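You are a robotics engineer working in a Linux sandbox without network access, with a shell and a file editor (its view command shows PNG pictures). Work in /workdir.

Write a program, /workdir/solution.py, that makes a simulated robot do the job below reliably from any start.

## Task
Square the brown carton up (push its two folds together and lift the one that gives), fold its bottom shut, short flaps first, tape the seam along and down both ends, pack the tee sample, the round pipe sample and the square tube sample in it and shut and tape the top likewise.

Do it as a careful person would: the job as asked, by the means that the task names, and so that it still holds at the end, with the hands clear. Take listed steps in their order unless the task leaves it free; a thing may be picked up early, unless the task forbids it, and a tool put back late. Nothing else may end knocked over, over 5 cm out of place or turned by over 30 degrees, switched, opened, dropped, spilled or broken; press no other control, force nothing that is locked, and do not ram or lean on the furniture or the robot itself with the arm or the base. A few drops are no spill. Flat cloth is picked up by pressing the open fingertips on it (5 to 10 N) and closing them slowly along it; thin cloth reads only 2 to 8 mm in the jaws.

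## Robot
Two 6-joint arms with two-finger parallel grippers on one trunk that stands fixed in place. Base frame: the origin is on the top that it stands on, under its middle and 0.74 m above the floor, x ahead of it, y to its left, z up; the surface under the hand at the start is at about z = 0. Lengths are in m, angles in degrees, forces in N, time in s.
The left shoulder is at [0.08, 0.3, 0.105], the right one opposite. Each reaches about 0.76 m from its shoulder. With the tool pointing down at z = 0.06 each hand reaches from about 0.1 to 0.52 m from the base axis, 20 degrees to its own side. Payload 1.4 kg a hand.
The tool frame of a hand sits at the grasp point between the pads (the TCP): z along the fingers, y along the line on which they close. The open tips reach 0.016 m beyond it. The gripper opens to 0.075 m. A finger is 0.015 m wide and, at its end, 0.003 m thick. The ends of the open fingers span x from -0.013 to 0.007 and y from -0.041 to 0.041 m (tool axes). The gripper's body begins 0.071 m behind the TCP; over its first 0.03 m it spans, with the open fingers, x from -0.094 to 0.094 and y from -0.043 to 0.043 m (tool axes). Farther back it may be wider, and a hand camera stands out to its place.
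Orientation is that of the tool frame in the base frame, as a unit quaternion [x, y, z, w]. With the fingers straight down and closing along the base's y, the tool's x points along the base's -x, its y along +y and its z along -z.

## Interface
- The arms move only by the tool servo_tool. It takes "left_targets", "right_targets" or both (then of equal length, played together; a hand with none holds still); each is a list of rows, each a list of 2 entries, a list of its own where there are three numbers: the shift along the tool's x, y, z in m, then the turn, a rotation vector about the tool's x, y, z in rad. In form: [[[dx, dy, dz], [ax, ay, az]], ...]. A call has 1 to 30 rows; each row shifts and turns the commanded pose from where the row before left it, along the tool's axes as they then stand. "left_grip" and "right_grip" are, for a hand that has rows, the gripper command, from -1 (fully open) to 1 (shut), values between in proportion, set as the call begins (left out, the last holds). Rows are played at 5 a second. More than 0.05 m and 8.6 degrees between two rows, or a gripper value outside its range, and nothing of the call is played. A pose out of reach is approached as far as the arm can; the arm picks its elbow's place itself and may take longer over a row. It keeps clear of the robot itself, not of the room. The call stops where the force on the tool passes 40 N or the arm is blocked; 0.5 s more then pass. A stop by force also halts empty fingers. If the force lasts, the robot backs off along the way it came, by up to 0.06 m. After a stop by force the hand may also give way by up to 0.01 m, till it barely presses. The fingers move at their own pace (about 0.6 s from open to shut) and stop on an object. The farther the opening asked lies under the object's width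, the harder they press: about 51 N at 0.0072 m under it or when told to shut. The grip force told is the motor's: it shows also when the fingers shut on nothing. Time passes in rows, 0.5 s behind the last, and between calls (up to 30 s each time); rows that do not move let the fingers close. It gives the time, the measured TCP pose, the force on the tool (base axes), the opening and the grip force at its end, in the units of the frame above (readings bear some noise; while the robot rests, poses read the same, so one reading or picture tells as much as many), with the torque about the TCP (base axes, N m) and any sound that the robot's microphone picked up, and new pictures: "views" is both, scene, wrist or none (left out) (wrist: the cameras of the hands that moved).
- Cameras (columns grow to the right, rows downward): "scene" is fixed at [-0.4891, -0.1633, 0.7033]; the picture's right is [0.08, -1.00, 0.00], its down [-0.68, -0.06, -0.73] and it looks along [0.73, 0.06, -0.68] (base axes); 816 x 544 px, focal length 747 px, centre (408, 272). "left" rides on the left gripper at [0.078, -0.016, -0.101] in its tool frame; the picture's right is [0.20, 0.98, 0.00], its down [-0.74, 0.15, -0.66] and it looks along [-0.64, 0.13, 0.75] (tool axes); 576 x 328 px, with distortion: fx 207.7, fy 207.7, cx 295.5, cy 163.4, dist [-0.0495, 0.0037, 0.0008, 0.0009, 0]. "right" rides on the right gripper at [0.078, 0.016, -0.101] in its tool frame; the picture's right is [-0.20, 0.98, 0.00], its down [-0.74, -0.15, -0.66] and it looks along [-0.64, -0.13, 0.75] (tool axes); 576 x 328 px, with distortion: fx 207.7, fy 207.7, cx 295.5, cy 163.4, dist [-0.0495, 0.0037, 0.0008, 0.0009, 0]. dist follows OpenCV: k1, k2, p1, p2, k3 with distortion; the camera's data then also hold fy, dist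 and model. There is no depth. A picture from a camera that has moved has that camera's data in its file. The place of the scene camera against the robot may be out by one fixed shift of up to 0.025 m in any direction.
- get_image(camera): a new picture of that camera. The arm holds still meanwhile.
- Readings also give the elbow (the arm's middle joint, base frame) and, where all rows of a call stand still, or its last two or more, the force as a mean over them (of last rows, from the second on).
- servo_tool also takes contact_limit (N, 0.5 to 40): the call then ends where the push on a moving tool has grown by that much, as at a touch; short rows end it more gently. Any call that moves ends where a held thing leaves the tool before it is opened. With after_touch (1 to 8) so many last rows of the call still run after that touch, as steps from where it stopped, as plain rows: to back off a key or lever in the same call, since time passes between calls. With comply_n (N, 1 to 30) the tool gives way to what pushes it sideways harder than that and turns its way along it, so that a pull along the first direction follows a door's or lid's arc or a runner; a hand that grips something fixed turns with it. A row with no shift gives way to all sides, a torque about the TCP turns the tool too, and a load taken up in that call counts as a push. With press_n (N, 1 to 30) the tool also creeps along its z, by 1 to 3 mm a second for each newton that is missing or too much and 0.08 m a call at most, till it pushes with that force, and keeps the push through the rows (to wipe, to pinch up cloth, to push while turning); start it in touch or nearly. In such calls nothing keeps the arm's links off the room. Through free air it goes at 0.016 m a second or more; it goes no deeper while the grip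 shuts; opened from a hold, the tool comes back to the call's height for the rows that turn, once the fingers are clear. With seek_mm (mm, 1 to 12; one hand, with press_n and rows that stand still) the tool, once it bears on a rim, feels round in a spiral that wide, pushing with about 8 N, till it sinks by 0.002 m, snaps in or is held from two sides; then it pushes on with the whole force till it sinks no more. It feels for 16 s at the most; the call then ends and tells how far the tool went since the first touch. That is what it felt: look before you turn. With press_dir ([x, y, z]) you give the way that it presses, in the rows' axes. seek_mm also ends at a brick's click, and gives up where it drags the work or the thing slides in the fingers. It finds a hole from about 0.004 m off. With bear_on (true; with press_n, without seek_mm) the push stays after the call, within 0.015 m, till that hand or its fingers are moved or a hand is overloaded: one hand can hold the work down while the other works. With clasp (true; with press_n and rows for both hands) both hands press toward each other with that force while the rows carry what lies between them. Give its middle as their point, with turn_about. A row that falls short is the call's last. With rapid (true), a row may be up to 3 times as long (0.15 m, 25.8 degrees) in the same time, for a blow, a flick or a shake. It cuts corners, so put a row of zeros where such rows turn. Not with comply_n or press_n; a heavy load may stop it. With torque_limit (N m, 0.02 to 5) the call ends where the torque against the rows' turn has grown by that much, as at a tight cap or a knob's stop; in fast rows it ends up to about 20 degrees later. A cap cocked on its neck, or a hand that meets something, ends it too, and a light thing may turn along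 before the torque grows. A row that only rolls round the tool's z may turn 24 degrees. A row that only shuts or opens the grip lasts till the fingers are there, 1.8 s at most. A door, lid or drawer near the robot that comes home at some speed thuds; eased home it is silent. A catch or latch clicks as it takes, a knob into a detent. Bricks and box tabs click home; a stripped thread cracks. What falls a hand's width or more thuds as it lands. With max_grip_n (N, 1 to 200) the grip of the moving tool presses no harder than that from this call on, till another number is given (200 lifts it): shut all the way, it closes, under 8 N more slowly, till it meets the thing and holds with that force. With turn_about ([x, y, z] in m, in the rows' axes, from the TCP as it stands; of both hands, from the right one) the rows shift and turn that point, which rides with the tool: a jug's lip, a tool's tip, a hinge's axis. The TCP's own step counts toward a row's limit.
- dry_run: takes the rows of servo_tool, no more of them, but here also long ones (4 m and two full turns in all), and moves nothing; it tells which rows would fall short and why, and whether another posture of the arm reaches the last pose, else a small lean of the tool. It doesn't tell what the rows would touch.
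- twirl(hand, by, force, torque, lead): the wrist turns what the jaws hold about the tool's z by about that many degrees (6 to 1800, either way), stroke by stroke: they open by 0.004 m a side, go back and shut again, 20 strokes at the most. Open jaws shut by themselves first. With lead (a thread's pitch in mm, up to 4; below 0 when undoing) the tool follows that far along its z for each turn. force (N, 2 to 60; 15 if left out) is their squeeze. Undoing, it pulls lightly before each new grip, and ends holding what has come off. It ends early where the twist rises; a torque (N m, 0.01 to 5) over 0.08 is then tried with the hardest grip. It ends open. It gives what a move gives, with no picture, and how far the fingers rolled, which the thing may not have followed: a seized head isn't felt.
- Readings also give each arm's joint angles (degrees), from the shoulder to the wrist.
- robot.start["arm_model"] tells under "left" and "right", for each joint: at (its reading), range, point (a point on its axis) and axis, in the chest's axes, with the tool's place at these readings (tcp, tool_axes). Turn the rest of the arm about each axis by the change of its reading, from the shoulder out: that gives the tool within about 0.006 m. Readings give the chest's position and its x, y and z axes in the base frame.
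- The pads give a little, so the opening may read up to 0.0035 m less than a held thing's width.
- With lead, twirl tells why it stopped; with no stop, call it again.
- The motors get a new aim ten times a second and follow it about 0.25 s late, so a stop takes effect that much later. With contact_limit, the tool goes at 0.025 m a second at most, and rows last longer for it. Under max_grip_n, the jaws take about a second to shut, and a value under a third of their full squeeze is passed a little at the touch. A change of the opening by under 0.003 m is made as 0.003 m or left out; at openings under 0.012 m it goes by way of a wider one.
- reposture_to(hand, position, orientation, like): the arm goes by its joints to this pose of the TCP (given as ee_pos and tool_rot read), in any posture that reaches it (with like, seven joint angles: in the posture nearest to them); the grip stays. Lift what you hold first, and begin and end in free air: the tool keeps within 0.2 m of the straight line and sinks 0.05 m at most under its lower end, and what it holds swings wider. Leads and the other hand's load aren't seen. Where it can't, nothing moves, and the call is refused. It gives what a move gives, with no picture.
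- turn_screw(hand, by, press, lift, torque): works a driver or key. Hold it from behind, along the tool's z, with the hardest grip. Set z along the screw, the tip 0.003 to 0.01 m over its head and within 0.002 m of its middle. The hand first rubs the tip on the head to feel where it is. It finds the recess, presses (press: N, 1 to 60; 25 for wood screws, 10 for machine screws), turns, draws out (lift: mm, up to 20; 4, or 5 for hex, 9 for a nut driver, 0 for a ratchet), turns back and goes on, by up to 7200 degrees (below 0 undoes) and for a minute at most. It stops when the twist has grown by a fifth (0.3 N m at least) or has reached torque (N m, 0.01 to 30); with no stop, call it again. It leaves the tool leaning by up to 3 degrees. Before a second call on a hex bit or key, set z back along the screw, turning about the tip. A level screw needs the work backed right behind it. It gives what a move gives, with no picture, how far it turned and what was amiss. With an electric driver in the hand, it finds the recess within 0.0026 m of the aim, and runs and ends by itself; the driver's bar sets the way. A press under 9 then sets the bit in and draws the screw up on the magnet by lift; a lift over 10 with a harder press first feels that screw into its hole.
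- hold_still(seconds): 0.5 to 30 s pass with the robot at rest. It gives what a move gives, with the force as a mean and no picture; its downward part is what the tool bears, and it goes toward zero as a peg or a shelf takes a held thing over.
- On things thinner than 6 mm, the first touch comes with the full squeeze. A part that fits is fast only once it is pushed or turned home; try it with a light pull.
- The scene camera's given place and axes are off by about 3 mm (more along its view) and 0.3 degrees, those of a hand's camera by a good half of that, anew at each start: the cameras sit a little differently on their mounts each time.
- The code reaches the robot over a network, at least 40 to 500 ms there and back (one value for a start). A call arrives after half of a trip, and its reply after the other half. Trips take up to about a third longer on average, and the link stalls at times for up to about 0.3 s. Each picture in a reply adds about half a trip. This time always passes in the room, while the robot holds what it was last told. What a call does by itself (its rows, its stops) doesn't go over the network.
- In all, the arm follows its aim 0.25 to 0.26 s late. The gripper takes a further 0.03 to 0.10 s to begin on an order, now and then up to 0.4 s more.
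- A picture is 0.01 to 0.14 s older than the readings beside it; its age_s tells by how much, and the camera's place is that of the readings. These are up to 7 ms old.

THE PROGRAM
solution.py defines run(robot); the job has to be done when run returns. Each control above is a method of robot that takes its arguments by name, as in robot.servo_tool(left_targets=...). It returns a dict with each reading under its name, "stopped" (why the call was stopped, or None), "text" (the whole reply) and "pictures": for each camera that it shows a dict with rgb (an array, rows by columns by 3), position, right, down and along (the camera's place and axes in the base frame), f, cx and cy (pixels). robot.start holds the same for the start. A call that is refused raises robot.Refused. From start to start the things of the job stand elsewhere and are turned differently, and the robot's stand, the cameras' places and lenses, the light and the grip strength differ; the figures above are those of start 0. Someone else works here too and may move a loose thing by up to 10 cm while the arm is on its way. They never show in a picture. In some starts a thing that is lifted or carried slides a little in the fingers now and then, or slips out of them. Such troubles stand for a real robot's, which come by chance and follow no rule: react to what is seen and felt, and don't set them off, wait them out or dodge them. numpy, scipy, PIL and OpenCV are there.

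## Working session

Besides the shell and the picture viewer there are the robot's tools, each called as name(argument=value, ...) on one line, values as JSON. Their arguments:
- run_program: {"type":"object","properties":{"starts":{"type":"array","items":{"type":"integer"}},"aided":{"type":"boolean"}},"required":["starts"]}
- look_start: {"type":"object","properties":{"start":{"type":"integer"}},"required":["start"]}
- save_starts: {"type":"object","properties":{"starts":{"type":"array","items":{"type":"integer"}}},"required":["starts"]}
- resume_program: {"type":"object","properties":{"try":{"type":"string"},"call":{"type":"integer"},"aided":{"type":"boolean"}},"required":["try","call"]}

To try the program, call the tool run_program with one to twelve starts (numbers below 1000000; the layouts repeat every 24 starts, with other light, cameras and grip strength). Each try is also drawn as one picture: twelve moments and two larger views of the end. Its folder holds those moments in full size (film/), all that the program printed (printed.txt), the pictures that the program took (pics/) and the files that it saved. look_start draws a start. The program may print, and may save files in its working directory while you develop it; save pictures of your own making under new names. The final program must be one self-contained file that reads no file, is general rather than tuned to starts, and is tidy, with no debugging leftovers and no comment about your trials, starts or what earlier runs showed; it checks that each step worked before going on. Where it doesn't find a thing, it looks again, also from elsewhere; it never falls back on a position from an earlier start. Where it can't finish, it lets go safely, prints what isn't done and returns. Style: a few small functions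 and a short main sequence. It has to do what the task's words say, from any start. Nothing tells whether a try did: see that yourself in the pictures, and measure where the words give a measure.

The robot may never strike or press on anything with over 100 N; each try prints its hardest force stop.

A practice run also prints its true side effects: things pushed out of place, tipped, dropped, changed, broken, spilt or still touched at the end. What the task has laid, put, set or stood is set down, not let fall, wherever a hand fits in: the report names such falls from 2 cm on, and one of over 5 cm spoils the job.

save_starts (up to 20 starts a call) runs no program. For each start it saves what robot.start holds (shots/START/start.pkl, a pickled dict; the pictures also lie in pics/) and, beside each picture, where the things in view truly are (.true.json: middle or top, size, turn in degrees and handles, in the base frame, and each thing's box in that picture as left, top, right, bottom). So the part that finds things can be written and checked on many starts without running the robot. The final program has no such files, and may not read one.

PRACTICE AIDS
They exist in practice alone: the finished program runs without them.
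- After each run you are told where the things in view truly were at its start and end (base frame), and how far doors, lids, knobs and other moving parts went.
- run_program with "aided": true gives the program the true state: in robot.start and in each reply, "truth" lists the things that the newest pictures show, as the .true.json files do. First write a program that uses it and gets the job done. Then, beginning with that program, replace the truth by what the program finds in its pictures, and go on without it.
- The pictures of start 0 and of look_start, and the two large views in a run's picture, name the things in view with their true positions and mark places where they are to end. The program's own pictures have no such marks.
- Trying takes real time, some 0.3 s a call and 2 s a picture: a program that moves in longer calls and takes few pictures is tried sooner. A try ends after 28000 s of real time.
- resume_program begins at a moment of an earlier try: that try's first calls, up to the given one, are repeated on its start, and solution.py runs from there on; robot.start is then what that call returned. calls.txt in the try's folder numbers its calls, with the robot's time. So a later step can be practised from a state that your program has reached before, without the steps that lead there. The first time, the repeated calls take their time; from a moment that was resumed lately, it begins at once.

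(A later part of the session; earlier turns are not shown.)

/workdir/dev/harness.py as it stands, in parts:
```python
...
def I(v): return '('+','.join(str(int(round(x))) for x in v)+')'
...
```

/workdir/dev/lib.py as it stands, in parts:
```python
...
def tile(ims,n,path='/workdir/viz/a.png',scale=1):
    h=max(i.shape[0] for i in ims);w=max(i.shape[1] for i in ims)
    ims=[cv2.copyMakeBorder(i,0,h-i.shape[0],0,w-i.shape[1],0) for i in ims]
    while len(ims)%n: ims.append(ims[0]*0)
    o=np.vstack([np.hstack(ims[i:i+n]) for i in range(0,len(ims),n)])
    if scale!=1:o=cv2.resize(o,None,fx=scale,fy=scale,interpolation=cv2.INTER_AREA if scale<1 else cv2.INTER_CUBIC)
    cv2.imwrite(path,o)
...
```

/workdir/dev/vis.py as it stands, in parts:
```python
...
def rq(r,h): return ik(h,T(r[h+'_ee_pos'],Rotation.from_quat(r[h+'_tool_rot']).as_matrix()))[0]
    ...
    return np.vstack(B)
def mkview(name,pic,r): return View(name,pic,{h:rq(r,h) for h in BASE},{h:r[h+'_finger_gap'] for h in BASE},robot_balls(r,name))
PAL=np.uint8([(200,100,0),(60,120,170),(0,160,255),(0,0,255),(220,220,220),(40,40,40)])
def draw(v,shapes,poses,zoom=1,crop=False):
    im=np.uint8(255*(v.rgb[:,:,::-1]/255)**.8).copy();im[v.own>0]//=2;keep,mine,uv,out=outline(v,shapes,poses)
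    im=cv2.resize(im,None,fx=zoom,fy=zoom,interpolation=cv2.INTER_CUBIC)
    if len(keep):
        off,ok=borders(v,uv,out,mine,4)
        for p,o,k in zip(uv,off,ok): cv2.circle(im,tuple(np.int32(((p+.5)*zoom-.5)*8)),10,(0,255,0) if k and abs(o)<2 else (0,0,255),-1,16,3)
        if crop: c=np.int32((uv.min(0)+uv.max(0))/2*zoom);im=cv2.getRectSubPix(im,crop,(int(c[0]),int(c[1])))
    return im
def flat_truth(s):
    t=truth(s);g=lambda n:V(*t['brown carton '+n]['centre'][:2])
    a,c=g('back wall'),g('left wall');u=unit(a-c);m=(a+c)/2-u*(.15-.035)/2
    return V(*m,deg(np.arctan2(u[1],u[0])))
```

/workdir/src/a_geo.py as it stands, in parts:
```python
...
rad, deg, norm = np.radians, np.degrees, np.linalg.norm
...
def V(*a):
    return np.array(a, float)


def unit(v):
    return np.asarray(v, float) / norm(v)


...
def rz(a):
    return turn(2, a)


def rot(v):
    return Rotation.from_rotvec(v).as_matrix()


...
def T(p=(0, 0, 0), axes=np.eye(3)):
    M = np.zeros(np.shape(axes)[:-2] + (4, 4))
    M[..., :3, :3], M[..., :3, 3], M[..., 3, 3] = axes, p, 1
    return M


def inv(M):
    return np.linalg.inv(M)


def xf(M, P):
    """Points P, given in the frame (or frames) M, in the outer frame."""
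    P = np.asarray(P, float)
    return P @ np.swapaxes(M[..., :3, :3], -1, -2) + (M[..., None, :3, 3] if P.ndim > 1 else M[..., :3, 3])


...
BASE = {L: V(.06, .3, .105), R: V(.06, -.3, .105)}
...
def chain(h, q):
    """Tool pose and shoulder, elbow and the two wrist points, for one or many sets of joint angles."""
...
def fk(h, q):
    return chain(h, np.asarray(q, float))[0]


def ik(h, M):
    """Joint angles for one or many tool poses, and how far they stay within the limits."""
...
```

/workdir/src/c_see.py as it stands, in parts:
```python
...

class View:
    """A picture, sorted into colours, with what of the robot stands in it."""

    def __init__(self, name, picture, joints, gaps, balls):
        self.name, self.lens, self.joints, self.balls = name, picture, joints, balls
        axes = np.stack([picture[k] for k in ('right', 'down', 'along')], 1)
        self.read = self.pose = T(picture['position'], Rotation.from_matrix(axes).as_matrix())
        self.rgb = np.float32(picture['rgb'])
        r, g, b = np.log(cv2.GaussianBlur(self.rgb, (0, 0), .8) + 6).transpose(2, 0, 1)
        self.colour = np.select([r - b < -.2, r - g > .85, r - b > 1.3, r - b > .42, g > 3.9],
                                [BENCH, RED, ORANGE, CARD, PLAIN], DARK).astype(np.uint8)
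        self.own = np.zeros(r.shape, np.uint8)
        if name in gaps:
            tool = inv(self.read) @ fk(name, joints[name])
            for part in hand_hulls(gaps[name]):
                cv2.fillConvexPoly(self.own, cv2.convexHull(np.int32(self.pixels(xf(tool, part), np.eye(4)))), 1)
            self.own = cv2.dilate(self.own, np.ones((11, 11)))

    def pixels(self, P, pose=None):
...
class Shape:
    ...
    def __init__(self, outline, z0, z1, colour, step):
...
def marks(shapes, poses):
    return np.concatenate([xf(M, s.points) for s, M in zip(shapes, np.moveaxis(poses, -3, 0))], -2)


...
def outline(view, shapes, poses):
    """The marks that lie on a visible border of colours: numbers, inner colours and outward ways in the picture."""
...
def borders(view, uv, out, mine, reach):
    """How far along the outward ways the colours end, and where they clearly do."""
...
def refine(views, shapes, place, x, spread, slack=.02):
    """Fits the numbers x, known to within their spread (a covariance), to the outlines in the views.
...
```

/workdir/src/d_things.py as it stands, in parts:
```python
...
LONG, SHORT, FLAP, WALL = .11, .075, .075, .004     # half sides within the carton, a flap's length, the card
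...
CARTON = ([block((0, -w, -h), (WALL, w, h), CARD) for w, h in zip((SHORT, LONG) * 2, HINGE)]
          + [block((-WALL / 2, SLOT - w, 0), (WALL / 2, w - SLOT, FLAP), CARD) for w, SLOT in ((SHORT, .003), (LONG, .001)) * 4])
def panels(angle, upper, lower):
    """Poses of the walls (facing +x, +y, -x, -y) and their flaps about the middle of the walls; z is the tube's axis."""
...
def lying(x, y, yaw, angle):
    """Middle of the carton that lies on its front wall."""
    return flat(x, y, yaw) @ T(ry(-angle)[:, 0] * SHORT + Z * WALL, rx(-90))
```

run_program(starts=[0,12,34,13], aided=true)

```text
start 0: the program ran to its end; ended at 238 s after 112 calls; force stops 0; side effects: none; picture: runs/064_start0/film.png
truly, at the start (base frame, m): brown carton middle [0.103, -0.145, 0.002], turned -45.0 degrees; tee sample middle [0.693, -0.204, 0.018], turned -148.0 degrees; brown carton inside top [0.071, -0.176, 0.079], turned -45.0 degrees; round pipe sample middle [0.582, -0.17, 0.019], turned -133.0 degrees; square tube sample middle [0.753, -0.38, 0.015], turned 40.0 degrees; red tape gun middle [0.401, -0.41, 0.029], turned 50.0 degrees; brown carton back top flap middle [0.271, -0.188, 0.011], turned to 0.0 degrees (shut 90.0, open 0.0); brown carton back wall middle [0.209, -0.251, 0.011], turned to 178.0 degrees (shut 90.0, open 0.0); brown carton back bottom flap middle [0.146, -0.314, 0.011], turned to 0.0 degrees (shut 90.0, open 0.0); leaflet middle [0.404, 0.04, 0.133], turned -44.0 degrees; brown carton front top flap middle [0.165, -0.082, 0.002], turned to 0.0 degrees (shut 90.0, open 0.0); insulating tape middle [0.697, -0.477, 0.01], turned -51.0 degrees; brown carton left top flap middle [0.138, -0.06, 0.008], turned to 0.0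 degrees (shut 90.0, open 0.0); brown carton left wall middle [0.078, -0.12, 0.008], turned to 2.0 degrees (shut 90.0, open 0.0); brown carton front bottom flap middle [0.04, -0.208, 0.002], turned to 0.0 degrees (shut 90.0, open 0.0); brown carton left bottom flap middle [0.018, -0.18, 0.008], turned to 0.0 degrees (shut 90.0, open 0.0)
truly, at the end (base frame, m): brown carton middle [0.103, -0.145, 0.002], turned -45.0 degrees; tee sample middle [0.693, -0.204, 0.018], turned -148.0 degrees; brown carton inside top [0.071, -0.176, 0.079], turned -45.0 degrees; round pipe sample middle [0.582, -0.17, 0.019], turned -133.0 degrees; leaflet middle [0.404, 0.04, 0.133], turned -44.0 degrees; red tape gun middle [0.401, -0.41, 0.029], turned 50.0 degrees; brown carton back bottom flap middle [0.146, -0.314, 0.011], turned to 0.0 degrees (shut 90.0, open 0.0); brown carton left top flap middle [0.138, -0.06, 0.008], turned to 0.0 degrees (shut 90.0, open 0.0)
truly, parts that move: brown carton back top flap turns from 90 (shut) to 0 (open) degrees: 0 at the start, 0 to 0 on the way, 0 at the end; brown carton back wall turns from 90 (shut) to 0 (open) degrees: 178 at the start, 178 to 178 on the way, 178 at the end; brown carton back bottom flap turns from 90 (shut) to 0 (open) degrees: 0 at the start, 0 to 0 on the way, 0 at the end; brown carton front top flap turns from 90 (shut) to 0 (open) degrees: 0 at the start, 0 to 0 on the way, 0 at the end; brown carton left top flap turns from 90 (shut) to 0 (open) degrees: 0 at the start, 0 to 0 on the way, 0 at the end; brown carton left wall turns from 90 (shut) to 0 (open) degrees: 2 at the start, 2 to 2 on the way, 2 at the end; brown carton front bottom flap turns from 90 (shut) to 0 (open) degrees: 0 at the start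, 0 to 0 on the way, 0 at the end; brown carton left bottom flap turns from 90 (shut) to 0 (open) degrees: 0 at the start, 0 to 0 on the way, 0 at the end

start 12: the program ran to its end; ended at 237 s after 110 calls; force stops 0; side effects: none; picture: runs/064_start12/film.png
truly, at the start (base frame, m): tee sample middle [0.763, -0.298, 0.018], turned 95.0 degrees; brown carton inside top [0.145, -0.155, 0.079], turned -72.0 degrees; round pipe sample middle [0.749, -0.124, 0.019], turned 77.0 degrees; square tube sample middle [0.68, -0.454, 0.015], turned -110.0 degrees; brown carton back top flap middle [0.318, -0.257, 0.011], turned to 0.0 degrees (shut 90.0, open 0.0); brown carton back wall middle [0.233, -0.284, 0.011], turned to 178.0 degrees (shut 90.0, open 0.0); red tape gun middle [0.471, -0.48, 0.029], turned 50.0 degrees; leaflet middle [0.466, 0.017, 0.133], turned -43.0 degrees; brown carton front top flap middle [0.273, -0.114, 0.002], turned to 0.0 degrees (shut 90.0, open 0.0); brown carton back bottom flap middle [0.149, -0.311, 0.011], turned to 0.0 degrees (shut 90.0, open 0.0); brown carton left top flap middle [0.258, -0.082, 0.008], turned to 0.0 degrees (shut 90.0, open 0.0); brown carton left wall middle [0.177, -0.108, 0.008], turned to 2.0 degrees (shut 90.0, open 0.0); brown carton front bottom flap middle [0.103, -0.168, 0.002], turned to 0.0 degrees (shut 90.0, open 0.0); brown carton left bottom flap middle [0.096, -0.133, 0.008], turned to 0.0 degrees (shut 90.0, open 0.0)
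truly, at the end (base frame, m): brown carton middle [0.188, -0.141, 0.002], turned -72.0 degrees; tee sample middle [0.763, -0.298, 0.018], turned 95.0 degrees; brown carton inside top [0.145, -0.155, 0.079], turned -72.0 degrees; round pipe sample middle [0.749, -0.124, 0.019], turned 77.0 degrees; square tube sample middle [0.68, -0.454, 0.015], turned -110.0 degrees; leaflet middle [0.463, 0.016, 0.133], turned -42.0 degrees; red tape gun middle [0.471, -0.48, 0.029], turned 50.0 degrees; brown carton back bottom flap middle [0.149, -0.311, 0.011], turned to 0.0 degrees (shut 90.0, open 0.0); brown carton back wall middle [0.233, -0.284, 0.011], turned to 178.0 degrees (shut 90.0, open 0.0); brown carton left top flap middle [0.258, -0.082, 0.008], turned to 0.0 degrees (shut 90.0, open 0.0); brown carton back top flap middle [0.318, -0.257, 0.011], turned to 0.0 degrees (shut 90.0, open 0.0)
truly, parts that move: brown carton back top flap turns from 90 (shut) to 0 (open) degrees: 0 at the start, 0 to 0 on the way, 0 at the end; brown carton back wall turns from 90 (shut) to 0 (open) degrees: 178 at the start, 178 to 178 on the way, 178 at the end; brown carton front top flap turns from 90 (shut) to 0 (open) degrees: 0 at the start, 0 to 0 on the way, 0 at the end; brown carton back bottom flap turns from 90 (shut) to 0 (open) degrees: 0 at the start, 0 to 0 on the way, 0 at the end; brown carton left top flap turns from 90 (shut) to 0 (open) degrees: 0 at the start, 0 to 0 on the way, 0 at the end; brown carton left wall turns from 90 (shut) to 0 (open) degrees: 2 at the start, 2 to 2 on the way, 2 at the end; brown carton front bottom flap turns from 90 (shut) to 0 (open) degrees: 0 at the start, 0 to 0 on the way, 0 at the end; brown carton left bottom flap turns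 from 90 (shut) to 0 (open) degrees: 0 at the start, 0 to 0 on the way, 0 at the end

start 34: the program ran to its end; ended at 50 s after 26 calls; force stops 0; side effects: none; picture: runs/064_start34/film.png
truly, at the start (base frame, m): tee sample middle [0.463, -0.565, 0.018], turned 131.0 degrees; brown carton inside top [0.162, 0.004, 0.079], turned -107.0 degrees; round pipe sample middle [0.307, -0.202, 0.019], turned -15.0 degrees; square tube sample middle [0.308, -0.67, 0.015], turned -78.0 degrees; red tape gun middle [0.144, -0.523, 0.029], turned 5.0 degrees; insulating tape middle [0.305, -0.78, 0.01], turned -96.0 degrees; brown carton left top flap middle [0.296, 0.0, 0.008], turned to 0.0 degrees (shut 90.0, open 0.0); brown carton left wall middle [0.215, 0.025, 0.008], turned to 2.0 degrees (shut 90.0, open 0.0); brown carton right top flap middle [0.233, -0.211, 0.004], turned to -0.0 degrees (shut 90.0, open 0.0); brown carton front top flap middle [0.29, -0.035, 0.002], turned to 0.0 degrees (shut 90.0, open 0.0); brown carton right wall middle [0.151, -0.186, 0.004], turned to 2.0 degrees (shut 90.0, open 0.0); brown carton left bottom flap middle [0.134, 0.049, 0.008], turned to 0.0 degrees (shut 90.0, open 0.0); brown carton back top flap middle [0.246, -0.178, 0.011], turned to 0.0 degrees (shut 90.0, open 0.0); brown carton back wall middle [0.161, -0.153, 0.011], turned to 178.0 degrees (shut 90.0, open 0.0); brown carton front bottom flap middle [0.12, 0.017, 0.002], turned to 0.0 degrees (shut 90.0, open 0.0); leaflet middle [0.473, -0.237, 0.133], turned -94.0 degrees
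truly, at the end (base frame, m): tee sample middle [0.463, -0.565, 0.018], turned 131.0 degrees; brown carton inside top [0.162, 0.004, 0.079], turned -107.0 degrees; round pipe sample middle [0.307, -0.202, 0.019], turned -15.0 degrees; square tube sample middle [0.308, -0.67, 0.015], turned -78.0 degrees; brown carton left wall middle [0.215, 0.025, 0.008], turned to 2.0 degrees (shut 90.0, open 0.0); brown carton left top flap middle [0.296, 0.0, 0.008], turned to 0.0 degrees (shut 90.0, open 0.0); brown carton front top flap middle [0.29, -0.035, 0.002], turned to 0.0 degrees (shut 90.0, open 0.0); brown carton left bottom flap middle [0.134, 0.049, 0.008], turned to 0.0 degrees (shut 90.0, open 0.0); brown carton front bottom flap middle [0.12, 0.017, 0.002], turned to 0.0 degrees (shut 90.0, open 0.0); brown carton back wall middle [0.161, -0.153, 0.011], turned to 178.0 degrees (shut 90.0, open 0.0); brown carton back top flap middle [0.246, -0.178, 0.011], turned to 0.0 degrees (shut 90.0, open 0.0); brown carton back bottom flap middle [0.076, -0.127, 0.011], turned to 0.0 degrees (shut 90.0, open 0.0); red tape gun middle [0.144, -0.523, 0.029], turned 5.0 degrees; leaflet middle [0.473, -0.237, 0.133], turned -94.0 degrees; insulating tape middle [0.305, -0.78, 0.01], turned -96.0 degrees
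truly, parts that move: brown carton left top flap turns from 90 (shut) to 0 (open) degrees: 0 at the start, 0 to 0 on the way, 0 at the end; brown carton left wall turns from 90 (shut) to 0 (open) degrees: 2 at the start, 2 to 2 on the way, 2 at the end; brown carton right top flap turns from 90 (shut) to 0 (open) degrees: -0 at the start, -0 to -0 on the way, -0 at the end; brown carton front top flap turns from 90 (shut) to 0 (open) degrees: 0 at the start, 0 to 0 on the way, 0 at the end; brown carton right wall turns from 90 (shut) to 0 (open) degrees: 2 at the start, 2 to 2 on the way, 2 at the end; brown carton left bottom flap turns from 90 (shut) to 0 (open) degrees: 0 at the start, 0 to 0 on the way, 0 at the end; brown carton back top flap turns from 90 (shut) to 0 (open) degrees: 0 at the start, 0 to 0 on the way, 0 at the end; brown carton back wall turns from 90 (shut) to 0 (open) degrees: 178 at the start, 178 to 178 on the way, 178 at the end

start 13: the program ran to its end; ended at 17 s after 7 calls; force stops 0; side effects: none; picture: runs/064_start13/film.png
truly, at the start (base frame, m): brown carton middle [0.146, -0.148, 0.002], turned -34.0 degrees; tee sample middle [0.566, -0.312, 0.018], turned -29.0 degrees; brown carton inside top [0.121, -0.185, 0.079], turned -34.0 degrees; round pipe sample middle [0.582, -0.552, 0.019], turned -111.0 degrees; square tube sample middle [0.754, -0.436, 0.015], turned 39.0 degrees; leaflet middle [0.392, 0.036, 0.133], turned -32.0 degrees; red tape gun middle [0.401, -0.48, 0.029], turned 50.0 degrees; brown carton right bottom flap middle [0.253, -0.321, 0.004], turned to -0.0 degrees (shut 90.0, open 0.0); brown carton back bottom flap middle [0.221, -0.305, 0.011], turned to 0.0 degrees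 (shut 90.0, open 0.0); brown carton left top flap middle [0.164, -0.058, 0.008], turned to 0.0 degrees (shut 90.0, open 0.0); brown carton front top flap middle [0.196, -0.074, 0.002], turned to 0.0 degrees (shut 90.0, open 0.0); brown carton back top flap middle [0.32, -0.157, 0.011], turned to 0.0 degrees (shut 90.0, open 0.0); brown carton back wall middle [0.271, -0.231, 0.011], turned to 178.0 degrees (shut 90.0, open 0.0); brown carton left wall middle [0.117, -0.128, 0.008], turned to 2.0 degrees (shut 90.0, open 0.0); brown carton front bottom flap middle [0.097, -0.222, 0.002], turned to 0.0 degrees (shut 90.0, open 0.0)
truly, at the end (base frame, m): brown carton middle [0.146, -0.148, 0.002], turned -34.0 degrees; tee sample middle [0.566, -0.312, 0.018], turned -29.0 degrees; brown carton inside top [0.121, -0.185, 0.079], turned -34.0 degrees; round pipe sample middle [0.582, -0.552, 0.019], turned -111.0 degrees; square tube sample middle [0.754, -0.436, 0.015], turned 39.0 degrees; brown carton left wall middle [0.117, -0.128, 0.008], turned to 2.0 degrees (shut 90.0, open 0.0); brown carton left bottom flap middle [0.07, -0.199, 0.008], turned to 0.0 degrees (shut 90.0, open 0.0); brown carton front bottom flap middle [0.097, -0.222, 0.002], turned to 0.0 degrees (shut 90.0, open 0.0); brown carton left top flap middle [0.164, -0.058, 0.008], turned to 0.0 degrees (shut 90.0, open 0.0); brown carton front top flap middle [0.196, -0.074, 0.002], turned to 0.0 degrees (shut 90.0, open 0.0); brown carton back wall middle [0.271, -0.231, 0.011], turned to 178.0 degrees (shut 90.0, open 0.0); brown carton back bottom flap middle [0.221, -0.305, 0.011], turned to 0.0 degrees (shut 90.0, open 0.0); brown carton back top flap middle [0.32, -0.157, 0.011], turned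 to 0.0 degrees (shut 90.0, open 0.0); leaflet middle [0.392, 0.036, 0.133], turned -32.0 degrees; red tape gun middle [0.401, -0.48, 0.029], turned 50.0 degrees
truly, parts that move: brown carton right bottom flap turns from 90 (shut) to 0 (open) degrees: -0 at the start, -0 to -0 on the way, -0 at the end; brown carton back bottom flap turns from 90 (shut) to 0 (open) degrees: 0 at the start, 0 to 0 on the way, 0 at the end; brown carton left top flap turns from 90 (shut) to 0 (open) degrees: 0 at the start, 0 to 0 on the way, 0 at the end; brown carton front top flap turns from 90 (shut) to 0 (open) degrees: 0 at the start, 0 to 0 on the way, 0 at the end; brown carton back top flap turns from 90 (shut) to 0 (open) degrees: 0 at the start, 0 to 0 on the way, 0 at the end; brown carton back wall turns from 90 (shut) to 0 (open) degrees: 178 at the start, 178 to 178 on the way, 178 at the end; brown carton left wall turns from 90 (shut) to 0 (open) degrees: 2 at the start, 2 to 2 on the way, 2 at the end; brown carton front bottom flap turns from 90 (shut) to 0 (open) degrees: 0 at the start, 0 to 0 on the way, 0 at the end
```

```bash
cd /workdir; for s in 34 13 12 0; do grep -v '^ *$' runs/064_start$s/printed.txt | cut -c1-330; done; ls runs | tail -6
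```

```text
3016
   >>#9 ["left hand out of reach, approached as far as the arm can: row 23 (row 23: the arm would meet the robot's body; short by 0.002 m and 3.0 degrees)"]
stopped: None
   >>#10 ["left hand out of reach, approached as far as the arm can: row 1 (row 1: the arm would meet the robot's body; short by 0.012 m and 8.0 degrees)"]
stopped: None
   >>#11 ["left hand out of reach, approached as far as the arm can: row 1 (row 1: the arm would meet the robot's body; short by 0.003 m and 8.0 degrees)"]
stopped: None
   >>#12 ["left hand out of reach, approached as far as the arm can: row 1 (row 1: the arm would meet the robot's body; short by 0.004 m and 8.0 degrees)"]
stopped: None
   >>#13 ["left hand out of reach, approached as far as the arm can: row 1 (row 1: the arm would meet the robot's body; short by 0.005 m and 6.0 degrees)"]
stopped: None
   >>#14 ["left hand out of reach, approached as far as the arm can: row 1 (row 1: the arm would meet the robot's body; short by 0.007 m and 8.0 degrees)"]
stopped: None
   >>#15 ["left hand out of reach, approached as far as the arm can: row 12 (row 12: the arm would meet the robot's body; short by 0.005 m and 3.0 degrees)"]
stopped: None
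   >>#16 ['left hand out of reach, approached as far as the arm can: row 8 (row 8: joint 4 at its end (1 is at the shoulder); short by 0.006 m and 7.0 degrees)']
stopped: None
   >>#17 ['left hand out of reach, approached as far as the arm can: row 1 (row 1: joint 4 at its end (1 is at the shoulder); short by 0.004 m and 6.0 degrees)']
stopped: None
   >>#22 ['left hand out of reach, approached as far as the arm can: row 2 (row 2: joint 4 at its end (1 is at the shoulder); short by 0.01 m and 7.0 degrees)']
stopped: None
   >>#26 ['left hand out of reach, approached as far as the arm can: row 1 (row 1: joint 4 at its end (1 is at the shoulder); short by 0.007 m and 2.0 degrees)']
TROUBLE stopped: None ['job:717', 'play:628']
END call 26
1771
   >>#7 ['left hand out of reach, approached as far as the arm can: row 1 (row 1: the arm would meet the other arm; short by 0.011 m and 2.0 degrees)']
TROUBLE stopped: None ['job:717', 'play:628']
END call 7
2067
   >>#4 ['left hand out of reach, approached as far as the arm can: row 23 (row 23: the arm would meet the other arm; short by 0.016 m and 1.0 degrees)']
stopped: None
1611
34
END call 110
1981
731
36
END call 112
061_start12
062_start12
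064_start0
064_start12
064_start13
064_start34
```

```bash
cd /workdir; python3 - <<'E'
s=open('src/c_see.py').read()
s=s.replace("def __init__(self, name, picture, joints, gaps, balls):","def __init__(self, name, picture, tint, joints, gaps, balls):")
s=s.replace("self.rgb = np.float32(picture['rgb'])","self.rgb = np.float32(picture['rgb'] * tint)")
s=s.replace("r - b < -.2, r - g > .85, r - b > 1.3, r - b > .42, g > 3.9","r - b < -.19, r - g > .75, r - b > 1, r - b > .27, g > 3.9")
s=s.replace('''class View:''','''def white_balance(picture):
    """Gains that give the bench its usual blue, and how much of the bench the picture shows."""
    r, g, b = np.log(cv2.GaussianBlur(np.float32(picture['rgb']), (0, 0), 1.5) + 6).reshape(-1, 3).T
    bench = (r - b < min(np.percentile(r - b, 6) + .15, -.1)) & (r - b > -.75)
    if bench.mean() < .02:
        return 0, np.ones(3)
    return bench.mean(), np.exp(V(-.2 - np.median((r - g)[bench]), 0, .17 - np.median((b - g)[bench])))


class View:''')
open('src/c_see.py','w').write(s)
s=open('dev/vis.py').read()
s=s.replace("View(name,pic,","View(name,pic,white_balance(pic)[1] if tint is None else tint,").replace("def mkview(name,pic,r)","def mkview(name,pic,r,tint=None)")
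open('dev/vis.py','w').write(s)
E
cat > dev/cal2.py <<'E'
exec(open('/workdir/dev/vis.py').read())
D={};ims=[]
for s in (0,12):
    out,t=pickle.load(open(f'/workdir/runs/064_start{s}/views.pkl','rb'));f=t['brown carton'];x0=flat_truth(s);P=lying(*f['centre'][:2],x0[2],2)@panels(2,[0]*4,[0]*4);D[s]=[]
    tint={h:max((white_balance(p) for k,p,r in out if k==h),key=lambda a:a[0])[1] for h in BASE}
    for h,p,r in out:
        v=mkview(h,p,r,tint[h]);cam=lambda x:v.read@T(x[:3],rot(rad(x[3:])));x=np.zeros(6)
        for sl in(.04,.015): x,C,q=refine([v],CARTON,lambda x:(P,[cam(x)]),x,np.diag(V(.02,.02,.02,5,5,5)**2),sl)
        M=fk(h,rq(r,h));N=cam(x)@inv(v.read)@M;dq=ik(h,N)[0]-rq(r,h);sd=np.sqrt(np.diag(C))
        D[s].append((h,rq(r,h),v.read,x,C,q))
        if s==12: print(h[0],I(rq(r,h)),f'{q:.2f}','tcp',I((N-M)[:3,3]*1000),'dq',np.round(dq,1),'sd',I(sd[:3]*1e3),np.round(sd[3:].max(),1));ims.append(draw(v,CARTON,P))
pickle.dump(D,open('/tmp/cal.pkl','wb'));tile(ims[1::3],4,scale=.8)
E
python3 dev/cal2.py
```

```text
l (-54,-21,160,-26,29,-90) 0.81 tcp (5,7,-15) dq [ 2.5  2.4  1.2 -1.   2.6 -0.7] sd (6,5,2) 0.8
l (-100,-21,127,35,-42,109) 0.81 tcp (11,9,-17) dq [ 2.8 -2.2  4.5 -2.7  2.6  1.6] sd (8,5,4) 1.0
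l (-40,3,101,58,47,3) 0.86 tcp (9,10,-6) dq [ 3.3  3.1 -1.2  3.9  2.6  1.8] sd (7,4,4) 1.1
l (-93,-4,114,29,-25,-83) 0.72 tcp (9,16,-10) dq [ 2.3 -2.   2.8  1.   2.3 -0.1] sd (4,4,1) 0.6
l (-92,-4,114,29,-24,-83) 0.72 tcp (7,16,-11) dq [ 1.9 -1.9  2.8  1.2  2.2 -0.3] sd (4,4,1) 0.6
l (-65,42,45,81,16,105) 0.86 tcp (4,11,-4) dq [ 1.1  1.7 -2.7  3.8  0.3 -1.1] sd (4,2,1) 0.5
l (-47,56,33,85,47,-51) 0.82 tcp (6,5,2) dq [  0.8   7.3 -14.8  10.7  -0.7  -0.5] sd (12,4,1) 1.7
l (-102,25,78,70,-46,68) 0.72 tcp (12,9,-10) dq [ 1.8 -1.   2.9 -0.8  1.1 -0. ] sd (3,6,2) 0.8
l (-59,-3,125,17,19,111) 0.73 tcp (5,9,-9) dq [ 1.8  1.1 -1.5  3.8  1.6 -0.5] sd (9,2,4) 1.1
l (-59,-5,125,16,18,110) 0.81 tcp (4,13,-7) dq [ 2.1 -0.1 -0.3  3.3  1.4 -0.4] sd (5,2,2) 0.6
l (-54,14,109,18,30,-104) 0.84 tcp (4,10,-8) dq [ 1.5  0.5 -0.   2.9  1.2  0.1] sd (4,5,2) 0.9
l (-78,2,100,47,-6,33) 0.86 tcp (-1,10,-5) dq [-0.3  0.8 -0.6  3.1 -1.4 -1.5] sd (6,6,2) 1.1
l (-66,5,75,65,14,-90) 0.90 tcp (6,11,-9) dq [ 2.2 -0.4  1.6  1.7  1.9 -0. ] sd (8,6,3) 1.0
l (-82,-6,147,-15,-17,103) 0.80 tcp (8,8,-17) dq [ 2.4  1.   1.6 -0.8  2.6 -0.3] sd (8,4,4) 1.1
l (-82,-7,146,-15,-17,103) 0.80 tcp (6,8,-16) dq [ 2.   0.8  1.7 -0.8  2.4 -0.1] sd (8,4,4) 1.1
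l (-47,-29,138,21,39,-57) 0.85 tcp (5,12,-9) dq [4.  0.6 1.  2.6 3.6 1.3] sd (3,5,3) 0.7
r (29,-4,108,76,-1,16) 0.79 tcp (3,-10,-1) dq [ 0.6  1.7 -1.   1.8  3.9 -1. ] sd (8,4,2) 1.2
r (29,-4,108,76,-1,15) 0.81 tcp (1,-9,-1) dq [ 1.   1.8 -1.   2.   3.6 -0.9] sd (7,4,2) 1.1
r (-48,-15,145,73,-50,19) 0.79 tcp (1,5,-9) dq [ 3.3  3.   0.2 -2.4  0.6  0.9] sd (14,7,1) 2.6
r (94,-9,138,77,41,-67) 0.88 tcp (15,-7,9) dq [-2.9 -2.9  2.5 -0.5  5.2 -5.8] sd (6,3,1) 0.8
r (75,-38,136,72,36,107) 0.76 tcp (16,-14,-3) dq [-4.5  1.3  0.5 -1.1  3.  -7.4] sd (10,9,8) 1.4
r (16,-44,137,69,-11,-109) 0.80 tcp (-5,-6,-10) dq [ 2.2 -0.6  2.1 -0.   3.5 -0.1] sd (13,3,6) 2.1
r (16,-44,137,68,-11,-108) 0.69 tcp (5,-29,-10) dq [-10.9   2.8   0.5   1.4  -0.3 -12.5] sd (14,3,7) 2.3
r (2,-46,141,61,-16,88) 0.80 tcp (-2,-7,-14) dq [-0.4  1.5  1.2 -0.2  2.3 -2.5] sd (13,5,4) 2.0
r (81,12,118,80,39,36) 0.71 tcp (15,-4,7) dq [-1.1  1.6 -0.2  1.4  4.9 -1.9] sd (13,5,5) 2.4
r (-19,5,116,80,-31,82) 0.86 tcp (-6,2,-3) dq [ 1.4  1.2 -0.9  1.5  2.1 -1.2] sd (5,5,2) 0.8
r (58,-42,129,78,17,-31) 0.80 tcp (12,-13,0) dq [-4.6  1.6  0.5 -0.1  1.9 -6.3] sd (9,7,2) 1.3
r (58,-42,129,78,17,-31) 0.83 tcp (12,-13,0) dq [-4.5  1.   0.7 -0.1  1.6 -6.9] sd (10,7,2) 1.4
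r (-12,-3,118,78,-35,-40) 0.82 tcp (-6,2,1) dq [ 2.6 -0.5 -0.2  0.8  2.7  1.9] sd (5,4,3) 1.0
r (45,-7,110,79,17,108) 0.82 tcp (8,-18,-4) dq [-2.   1.7 -0.4  1.2  3.7 -3.8] sd (8,6,4) 1.7
r (37,-12,114,79,3,-89) 0.79 tcp (0,-9,1) dq [ 0.9 -0.4  1.1  0.7  3.5 -0.9] sd (15,16,12) 2.3
r (39,-35,132,63,9,45) 0.80 tcp (5,-15,-6) dq [-1.7  2.1 -0.2  1.   2.6 -3.9] sd (12,3,2) 1.8
r (39,-35,132,63,9,45) 0.82 tcp (4,-12,-5) dq [-0.7  2.6 -0.5  1.1  2.9 -2.9] sd (10,3,2) 1.5
r (-33,-29,143,70,-38,107) 0.88 tcp (-6,10,-7) dq [ 4.6 -2.1  1.  -0.6  2.5  4.1] sd (7,2,1) 0.9
```

View /workdir/viz/a.png

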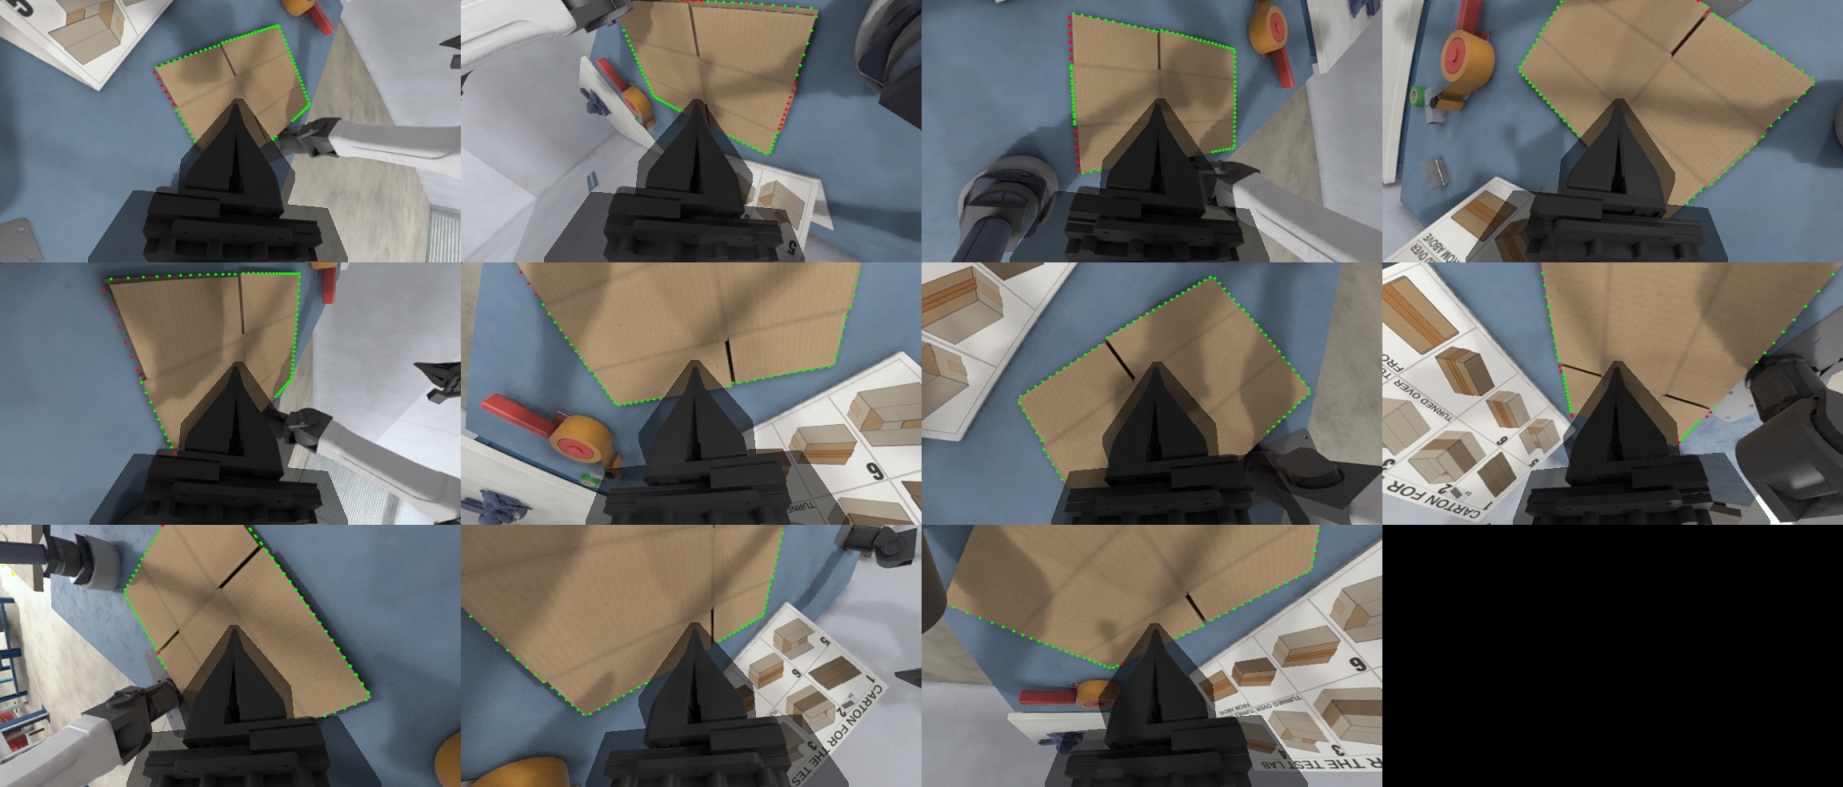

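```bash
cd /workdir; cat > /tmp/m.py <<'E'
exec(open('/workdir/dev/vis.py').read())
out,t=pickle.load(open(f'/workdir/runs/064_start12/views.pkl','rb'));ims=[]
for i,(x,y) in((13,(170,120)),(7,(195,150)),(4,(330,40))):
    h,p,r=out[i];v=mkview(h,p,r);c=lambda a:cv2.resize(a[max(y-60,0):y+60,x-70:x+70],None,fx=4,fy=4,interpolation=cv2.INTER_NEAREST)
    ims+=[c(np.uint8(255*(v.rgb[:,:,::-1]/255)**.7)),c(PAL[v.colour])]
tile(ims[::2]+ims[1::2],3)
E
python3 /tmp/m.py
```

```text
(no output)
```

View /workdir/viz/a.png

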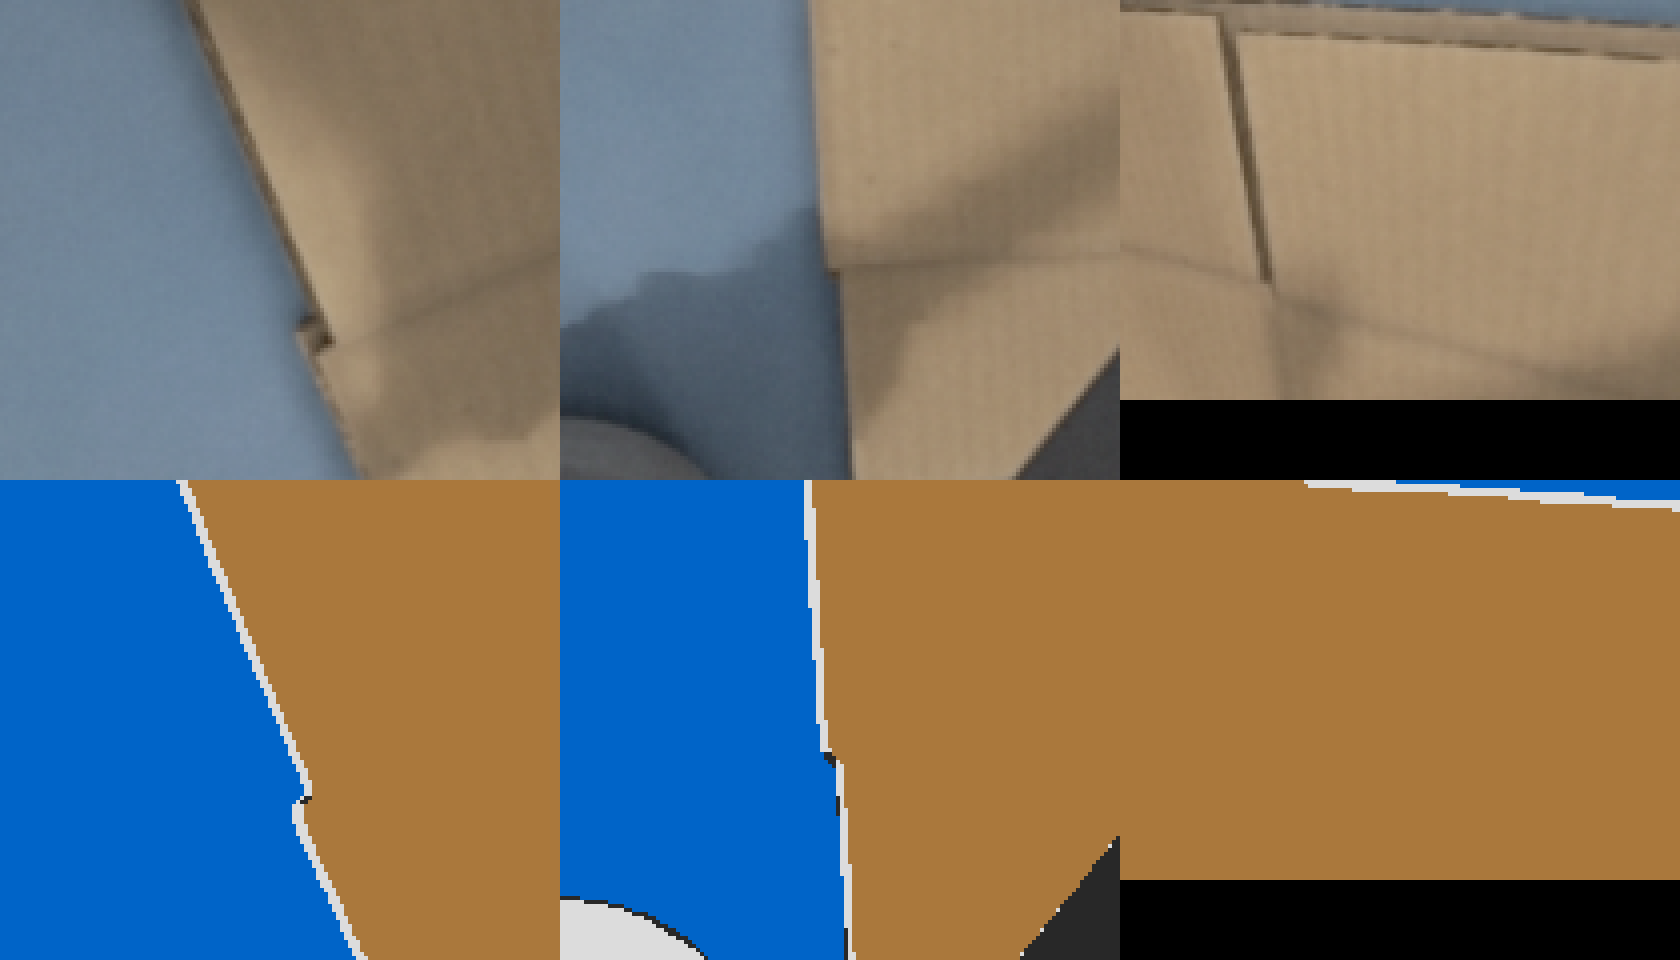

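```bash
cd /workdir; cat > dev/cal3.py <<'E'
exec(open('/workdir/dev/vis.py').read())
from scipy.optimize import least_squares
def scaled(d):
    S=np.tile(np.eye(4),(12,1,1));hw=V(SHORT,LONG,SHORT,LONG)
    S[:4,1,1]=1+np.tile(d[:2],2)/hw;S[4:,1,1]=1+np.tile(d[2:4],4)/np.tile(hw,2);S[4:,2,2]=1+np.tile(d[4:6],4)/FLAP;return S
def gravity(h,q):
    M,s,e,w,c=chain(h,q);side=rz(q[0])[:,1];ax=np.array([Z,side,side,side,np.cross(side,unit(c-w)),M[:3,2]]);pv=[BASE[h],s,e,w,c,c]
    ms=[((s+e)/2,1.2,1),((e+w)/2,1.,2),((w+c)/2,.45,3),(xf(M,(-.044,0,-.15)),.35,4),(xf(M,(-.035,0,-.09)),.6,5)]
    return np.array([sum(np.cross(p-pv[j],-Z*9.81*m)@ax[j] for p,m,k in ms if k>=j) for j in range(6)])
OB={}
for s in (0,12):
    out,t=pickle.load(open(f'/workdir/runs/064_start{s}/views.pkl','rb'));f=t['brown carton'];x0=V(*f['centre'][:2],flat_truth(s)[2]);PP=panels(2,[0]*4,[0]*4);P=lying(*x0,2)@PP;O=[]
    tint={h:max((white_balance(p) for k,p,r in out if k==h),key=lambda a:a[0])[1] for h in BASE}
    for h,p,r in out:
        v=mkview(h,p,r,tint[h]);cam=lambda x:v.read@T(x[:3],rot(rad(x[3:])));x=np.zeros(6)
        for sl in(.04,.015): x,C,q=refine([v],CARTON,lambda x:(P,[cam(x)]),x,np.diag(V(.02,.02,.02,5,5,5)**2),sl)
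        keep,mine,uv,o=outline(v,CARTON,P);off,ok=borders(v,uv,o,mine,6);O.append((h,v,rq(r,h),keep[ok],o[ok],((uv*o).sum(1)+off)[ok],gravity(h,rq(r,h)),inv(fk(h,rq(r,h)))@v.read))
    OB[s]=(x0,O)
def run(name,n,sig,dq):
    def res(z,show=False):
        d=z[:6]*1e-3;R_=[]
        for i,(s,(x0,O)) in enumerate(OB.items()):
            y=z[6+i*(3+2*(n+6)):];P=marks(CARTON,lying(*(x0+y[:3]*(1e-3,1e-3,1)),2)@PP@scaled(d));R_.append(y[:3]/(.5,.5,.4))
            for j,k in enumerate(BASE):
                a=y[3+j*(n+6):][:n+6];R_+=[a[:n]/sig,a[n:]/(1.5,1.5,1.5,.2,.2,.2)];r=[]
                for h,v,q,keep,o,seen,g,mount in O:
                    if h==k: r.append((v.pixels(P[keep],fk(h,q+dq(a,q,g))@mount@T(a[n:n+3]*1e-3,rot(rad(a[n+3:]))))*o).sum(1)-seen)
                R_.append(np.concatenate(r)/2)
                if show: print(' ',s,k,np.round(a[:n],2),np.round(a[n:],1),'rms %.2f'%np.sqrt(np.mean(np.minimum(abs(np.concatenate(r)),4)**2)))
        return np.concatenate(R_)
    z=least_squares(res,np.zeros(6+2*(3+2*(n+6))),loss='soft_l1',max_nfev=12).x;print(name,'dims',np.round(z[:6],1));res(z,True)
run('offsets',6,3,lambda a,q,g:a[:6])
run('+compl',11,V(3,3,3,3,3,3,1,1,3,3,3),lambda a,q,g:a[:6]+np.r_[0,a[6:11]]*g)
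run('+play',11,V(3,3,3,3,3,3,1,1,1,1,1),lambda a,q,g:a[:6]+np.r_[0,a[6:11]]*np.tanh(g/V(1,.3,.3,.05,.05,.01)))
E
time python3 dev/cal3.py
```

```text
offsets dims [-1.4 -1.2 -2.5 -3.7  0.3 -0.4]
  0 left [0.6  0.35 0.91 0.27 0.03 1.06] [ 0.6  0.  -0.8 -0.1  0.   0. ] rms 0.99
  0 right [ 0.33 -0.22  0.23  0.17  0.8  -5.23] [ 3.3 -1.6  4.9 -0.1 -0.5  0.5] rms 0.90
  12 left [ 0.27  0.6   0.42  1.84  1.09 -1.58] [1.7 1.5 0.7 0.  0.  0.1] rms 0.84
  12 right [-0.03  0.57  0.04  2.99  2.87 -2.28] [ 2.4 -1.6  3.9 -0.1 -0.4  0.3] rms 1.32
+compl dims [ 0.2  0.6 -0.2 -1.4  0.5  0.4]
  0 left [ 0.71 -0.73  0.55  0.11 -0.02  1.12  0.06  0.16  0.41  0.49  0.  ] [ 0.2  0.1 -0.8  0.  -0.1  0.5] rms 1.13
  0 right [ 0.11  0.05  0.26 -0.57  0.82 -2.28 -0.09  0.1  -0.04 -0.81  0.01] [-0.1 -0.1  0.6 -0.2  0.8 -1.6] rms 1.08
  12 left [ 1.11 -0.01  0.15  1.72  1.06  0.03  0.04  0.07  0.41  0.51  0.07] [ 0.2  0.1 -0.3  0.   0.4 -0. ] rms 1.08
  12 right [-0.41  1.12  0.2   0.93  2.35 -0.4  -0.04  0.15 -0.16 -3.86 -0.02] [ 0.4 -0.8  1.2 -0.7  0.5 -0.9] rms 2.53
+play dims [-1.8 -1.4 -3.  -3.8  0.  -0.5]
  0 left [ 0.61  0.56  0.71 -0.05  0.    1.07 -0.04  0.06  0.35 -0.07 -0.11] [ 0.9  0.2 -0.8 -0.1  0.  -0. ] rms 0.97
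  0 right [ 0.28 -0.54  0.44  0.09  0.85 -4.41  0.06  0.02  0.11 -0.06 -0.01] [ 2.7 -1.6  4.8 -0.1 -0.1 -0.3] rms 0.84
  12 left [ 0.19  0.35  0.49 -3.03  1.07 -1.47  0.04  0.05  4.89  0.09  0.11] [1.7 0.7 1.7 0.  0.1 0. ] rms 0.75
  12 right [ 0.03  0.1   0.02  3.3   2.86 -1.59  0.03 -0.    0.28  0.08 -0.03] [ 1.2 -2.   5.9 -0.1 -0.1 -0.1] rms 0.87
real	0m28.349s
user	0m31.726s
sys	0m0.268s
```

```bash
cd /workdir; python3 - <<'E'
s=open('dev/cal3.py').read()
s=s.replace("z=least_squares(res,np.zeros(6+2*(3+2*(n+6))),loss='soft_l1',max_nfev=12).x;print(name,'dims',np.round(z[:6],1))","""z=np.zeros(6+2*(3+2*(n+6))+3)
    for it in range(3):
        r=res(z);J=np.array([(res(z+e*.01)-r)/.01 for e in np.eye(len(z))]).T;dz=0*z
        for k in range(8): w=1/(1+((r+J@dz)/(1 if it else 5))**2*(abs(J)>1e-9).sum(1).clip(1,2).__sub__(1));dz=-np.linalg.lstsq(J*np.sqrt(w)[:,None],r*np.sqrt(w),rcond=None)[0]
        z=z+dz
    print(name,'dims',np.round(z[:6],1),'lens',np.round(z[-3:],2))""")
s=s.replace("r.append((v.pixels(P[keep],fk(h,q+dq(a,q,g))@mount@T(a[n:n+3]*1e-3,rot(rad(a[n+3:]))))*o)","r.append((((v.pixels(P[keep],fk(h,q+dq(a,q,g))@mount@T(a[n:n+3]*1e-3,rot(rad(a[n+3:]))))-(295,163))*(1+z[-1]/100)+(295,163)+z[-3:-1])*o)")
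open('dev/cal3.py','w').write(s)
E
time python3 dev/cal3.py
```

```text
offsets dims [-3.5 -3.  -4.6 -5.5 -1.  -1.6] lens [-0.56  0.16  1.12]
  0 left [0.73 0.33 0.81 0.37 0.   1.25] [ 0.3 -0.4 -0.7 -0.  -0.  -0. ] rms 1.01
  0 right [ 0.36 -0.06 -0.01  0.25  0.8  -4.34] [ 1.5 -2.8  5.1 -0.2 -0.1 -0.2] rms 0.93
  12 left [ 0.81  0.64  0.22  1.94  1.06 -0.9 ] [ 1.4  0.5  1.2  0.1  0.1 -0. ] rms 0.91
  12 right [-0.37  1.17 -1.34  3.58  2.87 -1.88] [ 1.6 -5.7  7.4 -0.1 -0.2 -0.3] rms 1.55
+compl dims [-1.1 -1.  -2.1 -3.3  0.3 -0.3] lens [-0.47 -0.51  0.31]
  0 left [ 0.81 -0.26  0.67  0.33  0.    1.29  0.05  0.04  0.52  0.55 -1.32] [ 0.4 -0.5 -1.4  0.  -0.  -0. ] rms 0.97
  0 right [ 0.32  0.17  1.64 -0.07  0.84 -4.49 -0.2  -0.32  0.19 -1.19  0.37] [ 1.5 -2.3  3.9 -0.1 -0.1 -0.2] rms 0.85
  12 left [ 1.1   0.36 -0.04  1.86  1.06 -0.91  0.02  0.06  0.3   0.38  4.19] [ 1.3  0.1  0.4  0.1  0.1 -0. ] rms 0.84
  12 right [-0.32  1.61  1.32  3.    2.93 -2.26 -0.44 -0.51  0.12 -2.12 -0.47] [ 1.3 -6.4  6.7 -0.1 -0.2 -0.3] rms 1.14
+play dims [-2.3 -1.8 -3.5 -4.2 -0.3 -0.8] lens [-0.65 -0.45  0.29]
  0 left [ 0.71  0.44  0.68 -0.03  0.    1.35  0.08  0.08  0.37 -0.07 -0.08] [ 0.3  0.  -1.1 -0.  -0.  -0. ] rms 0.97
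  0 right [ 0.22 -0.4   0.29  0.07  0.85 -4.43  0.07  0.03  0.11 -0.11  0.04] [ 1.4 -2.4  4.8 -0.1 -0.1 -0.1] rms 0.88
  12 left [ 0.81  0.48  0.33 -0.08  1.05 -0.75  0.05  0.04  1.99  0.05  0.2 ] [ 1.3 -0.3  1.4  0.   0.1 -0. ] rms 0.86
  12 right [-0.38  0.55 -0.62  3.17  2.88 -1.89 -0.16 -0.07  0.18 -0.27  0.11] [ 0.9 -5.1  7.  -0.  -0.2 -0.2] rms 1.34
real	0m16.068s
user	0m17.591s
sys	0m0.216s
```

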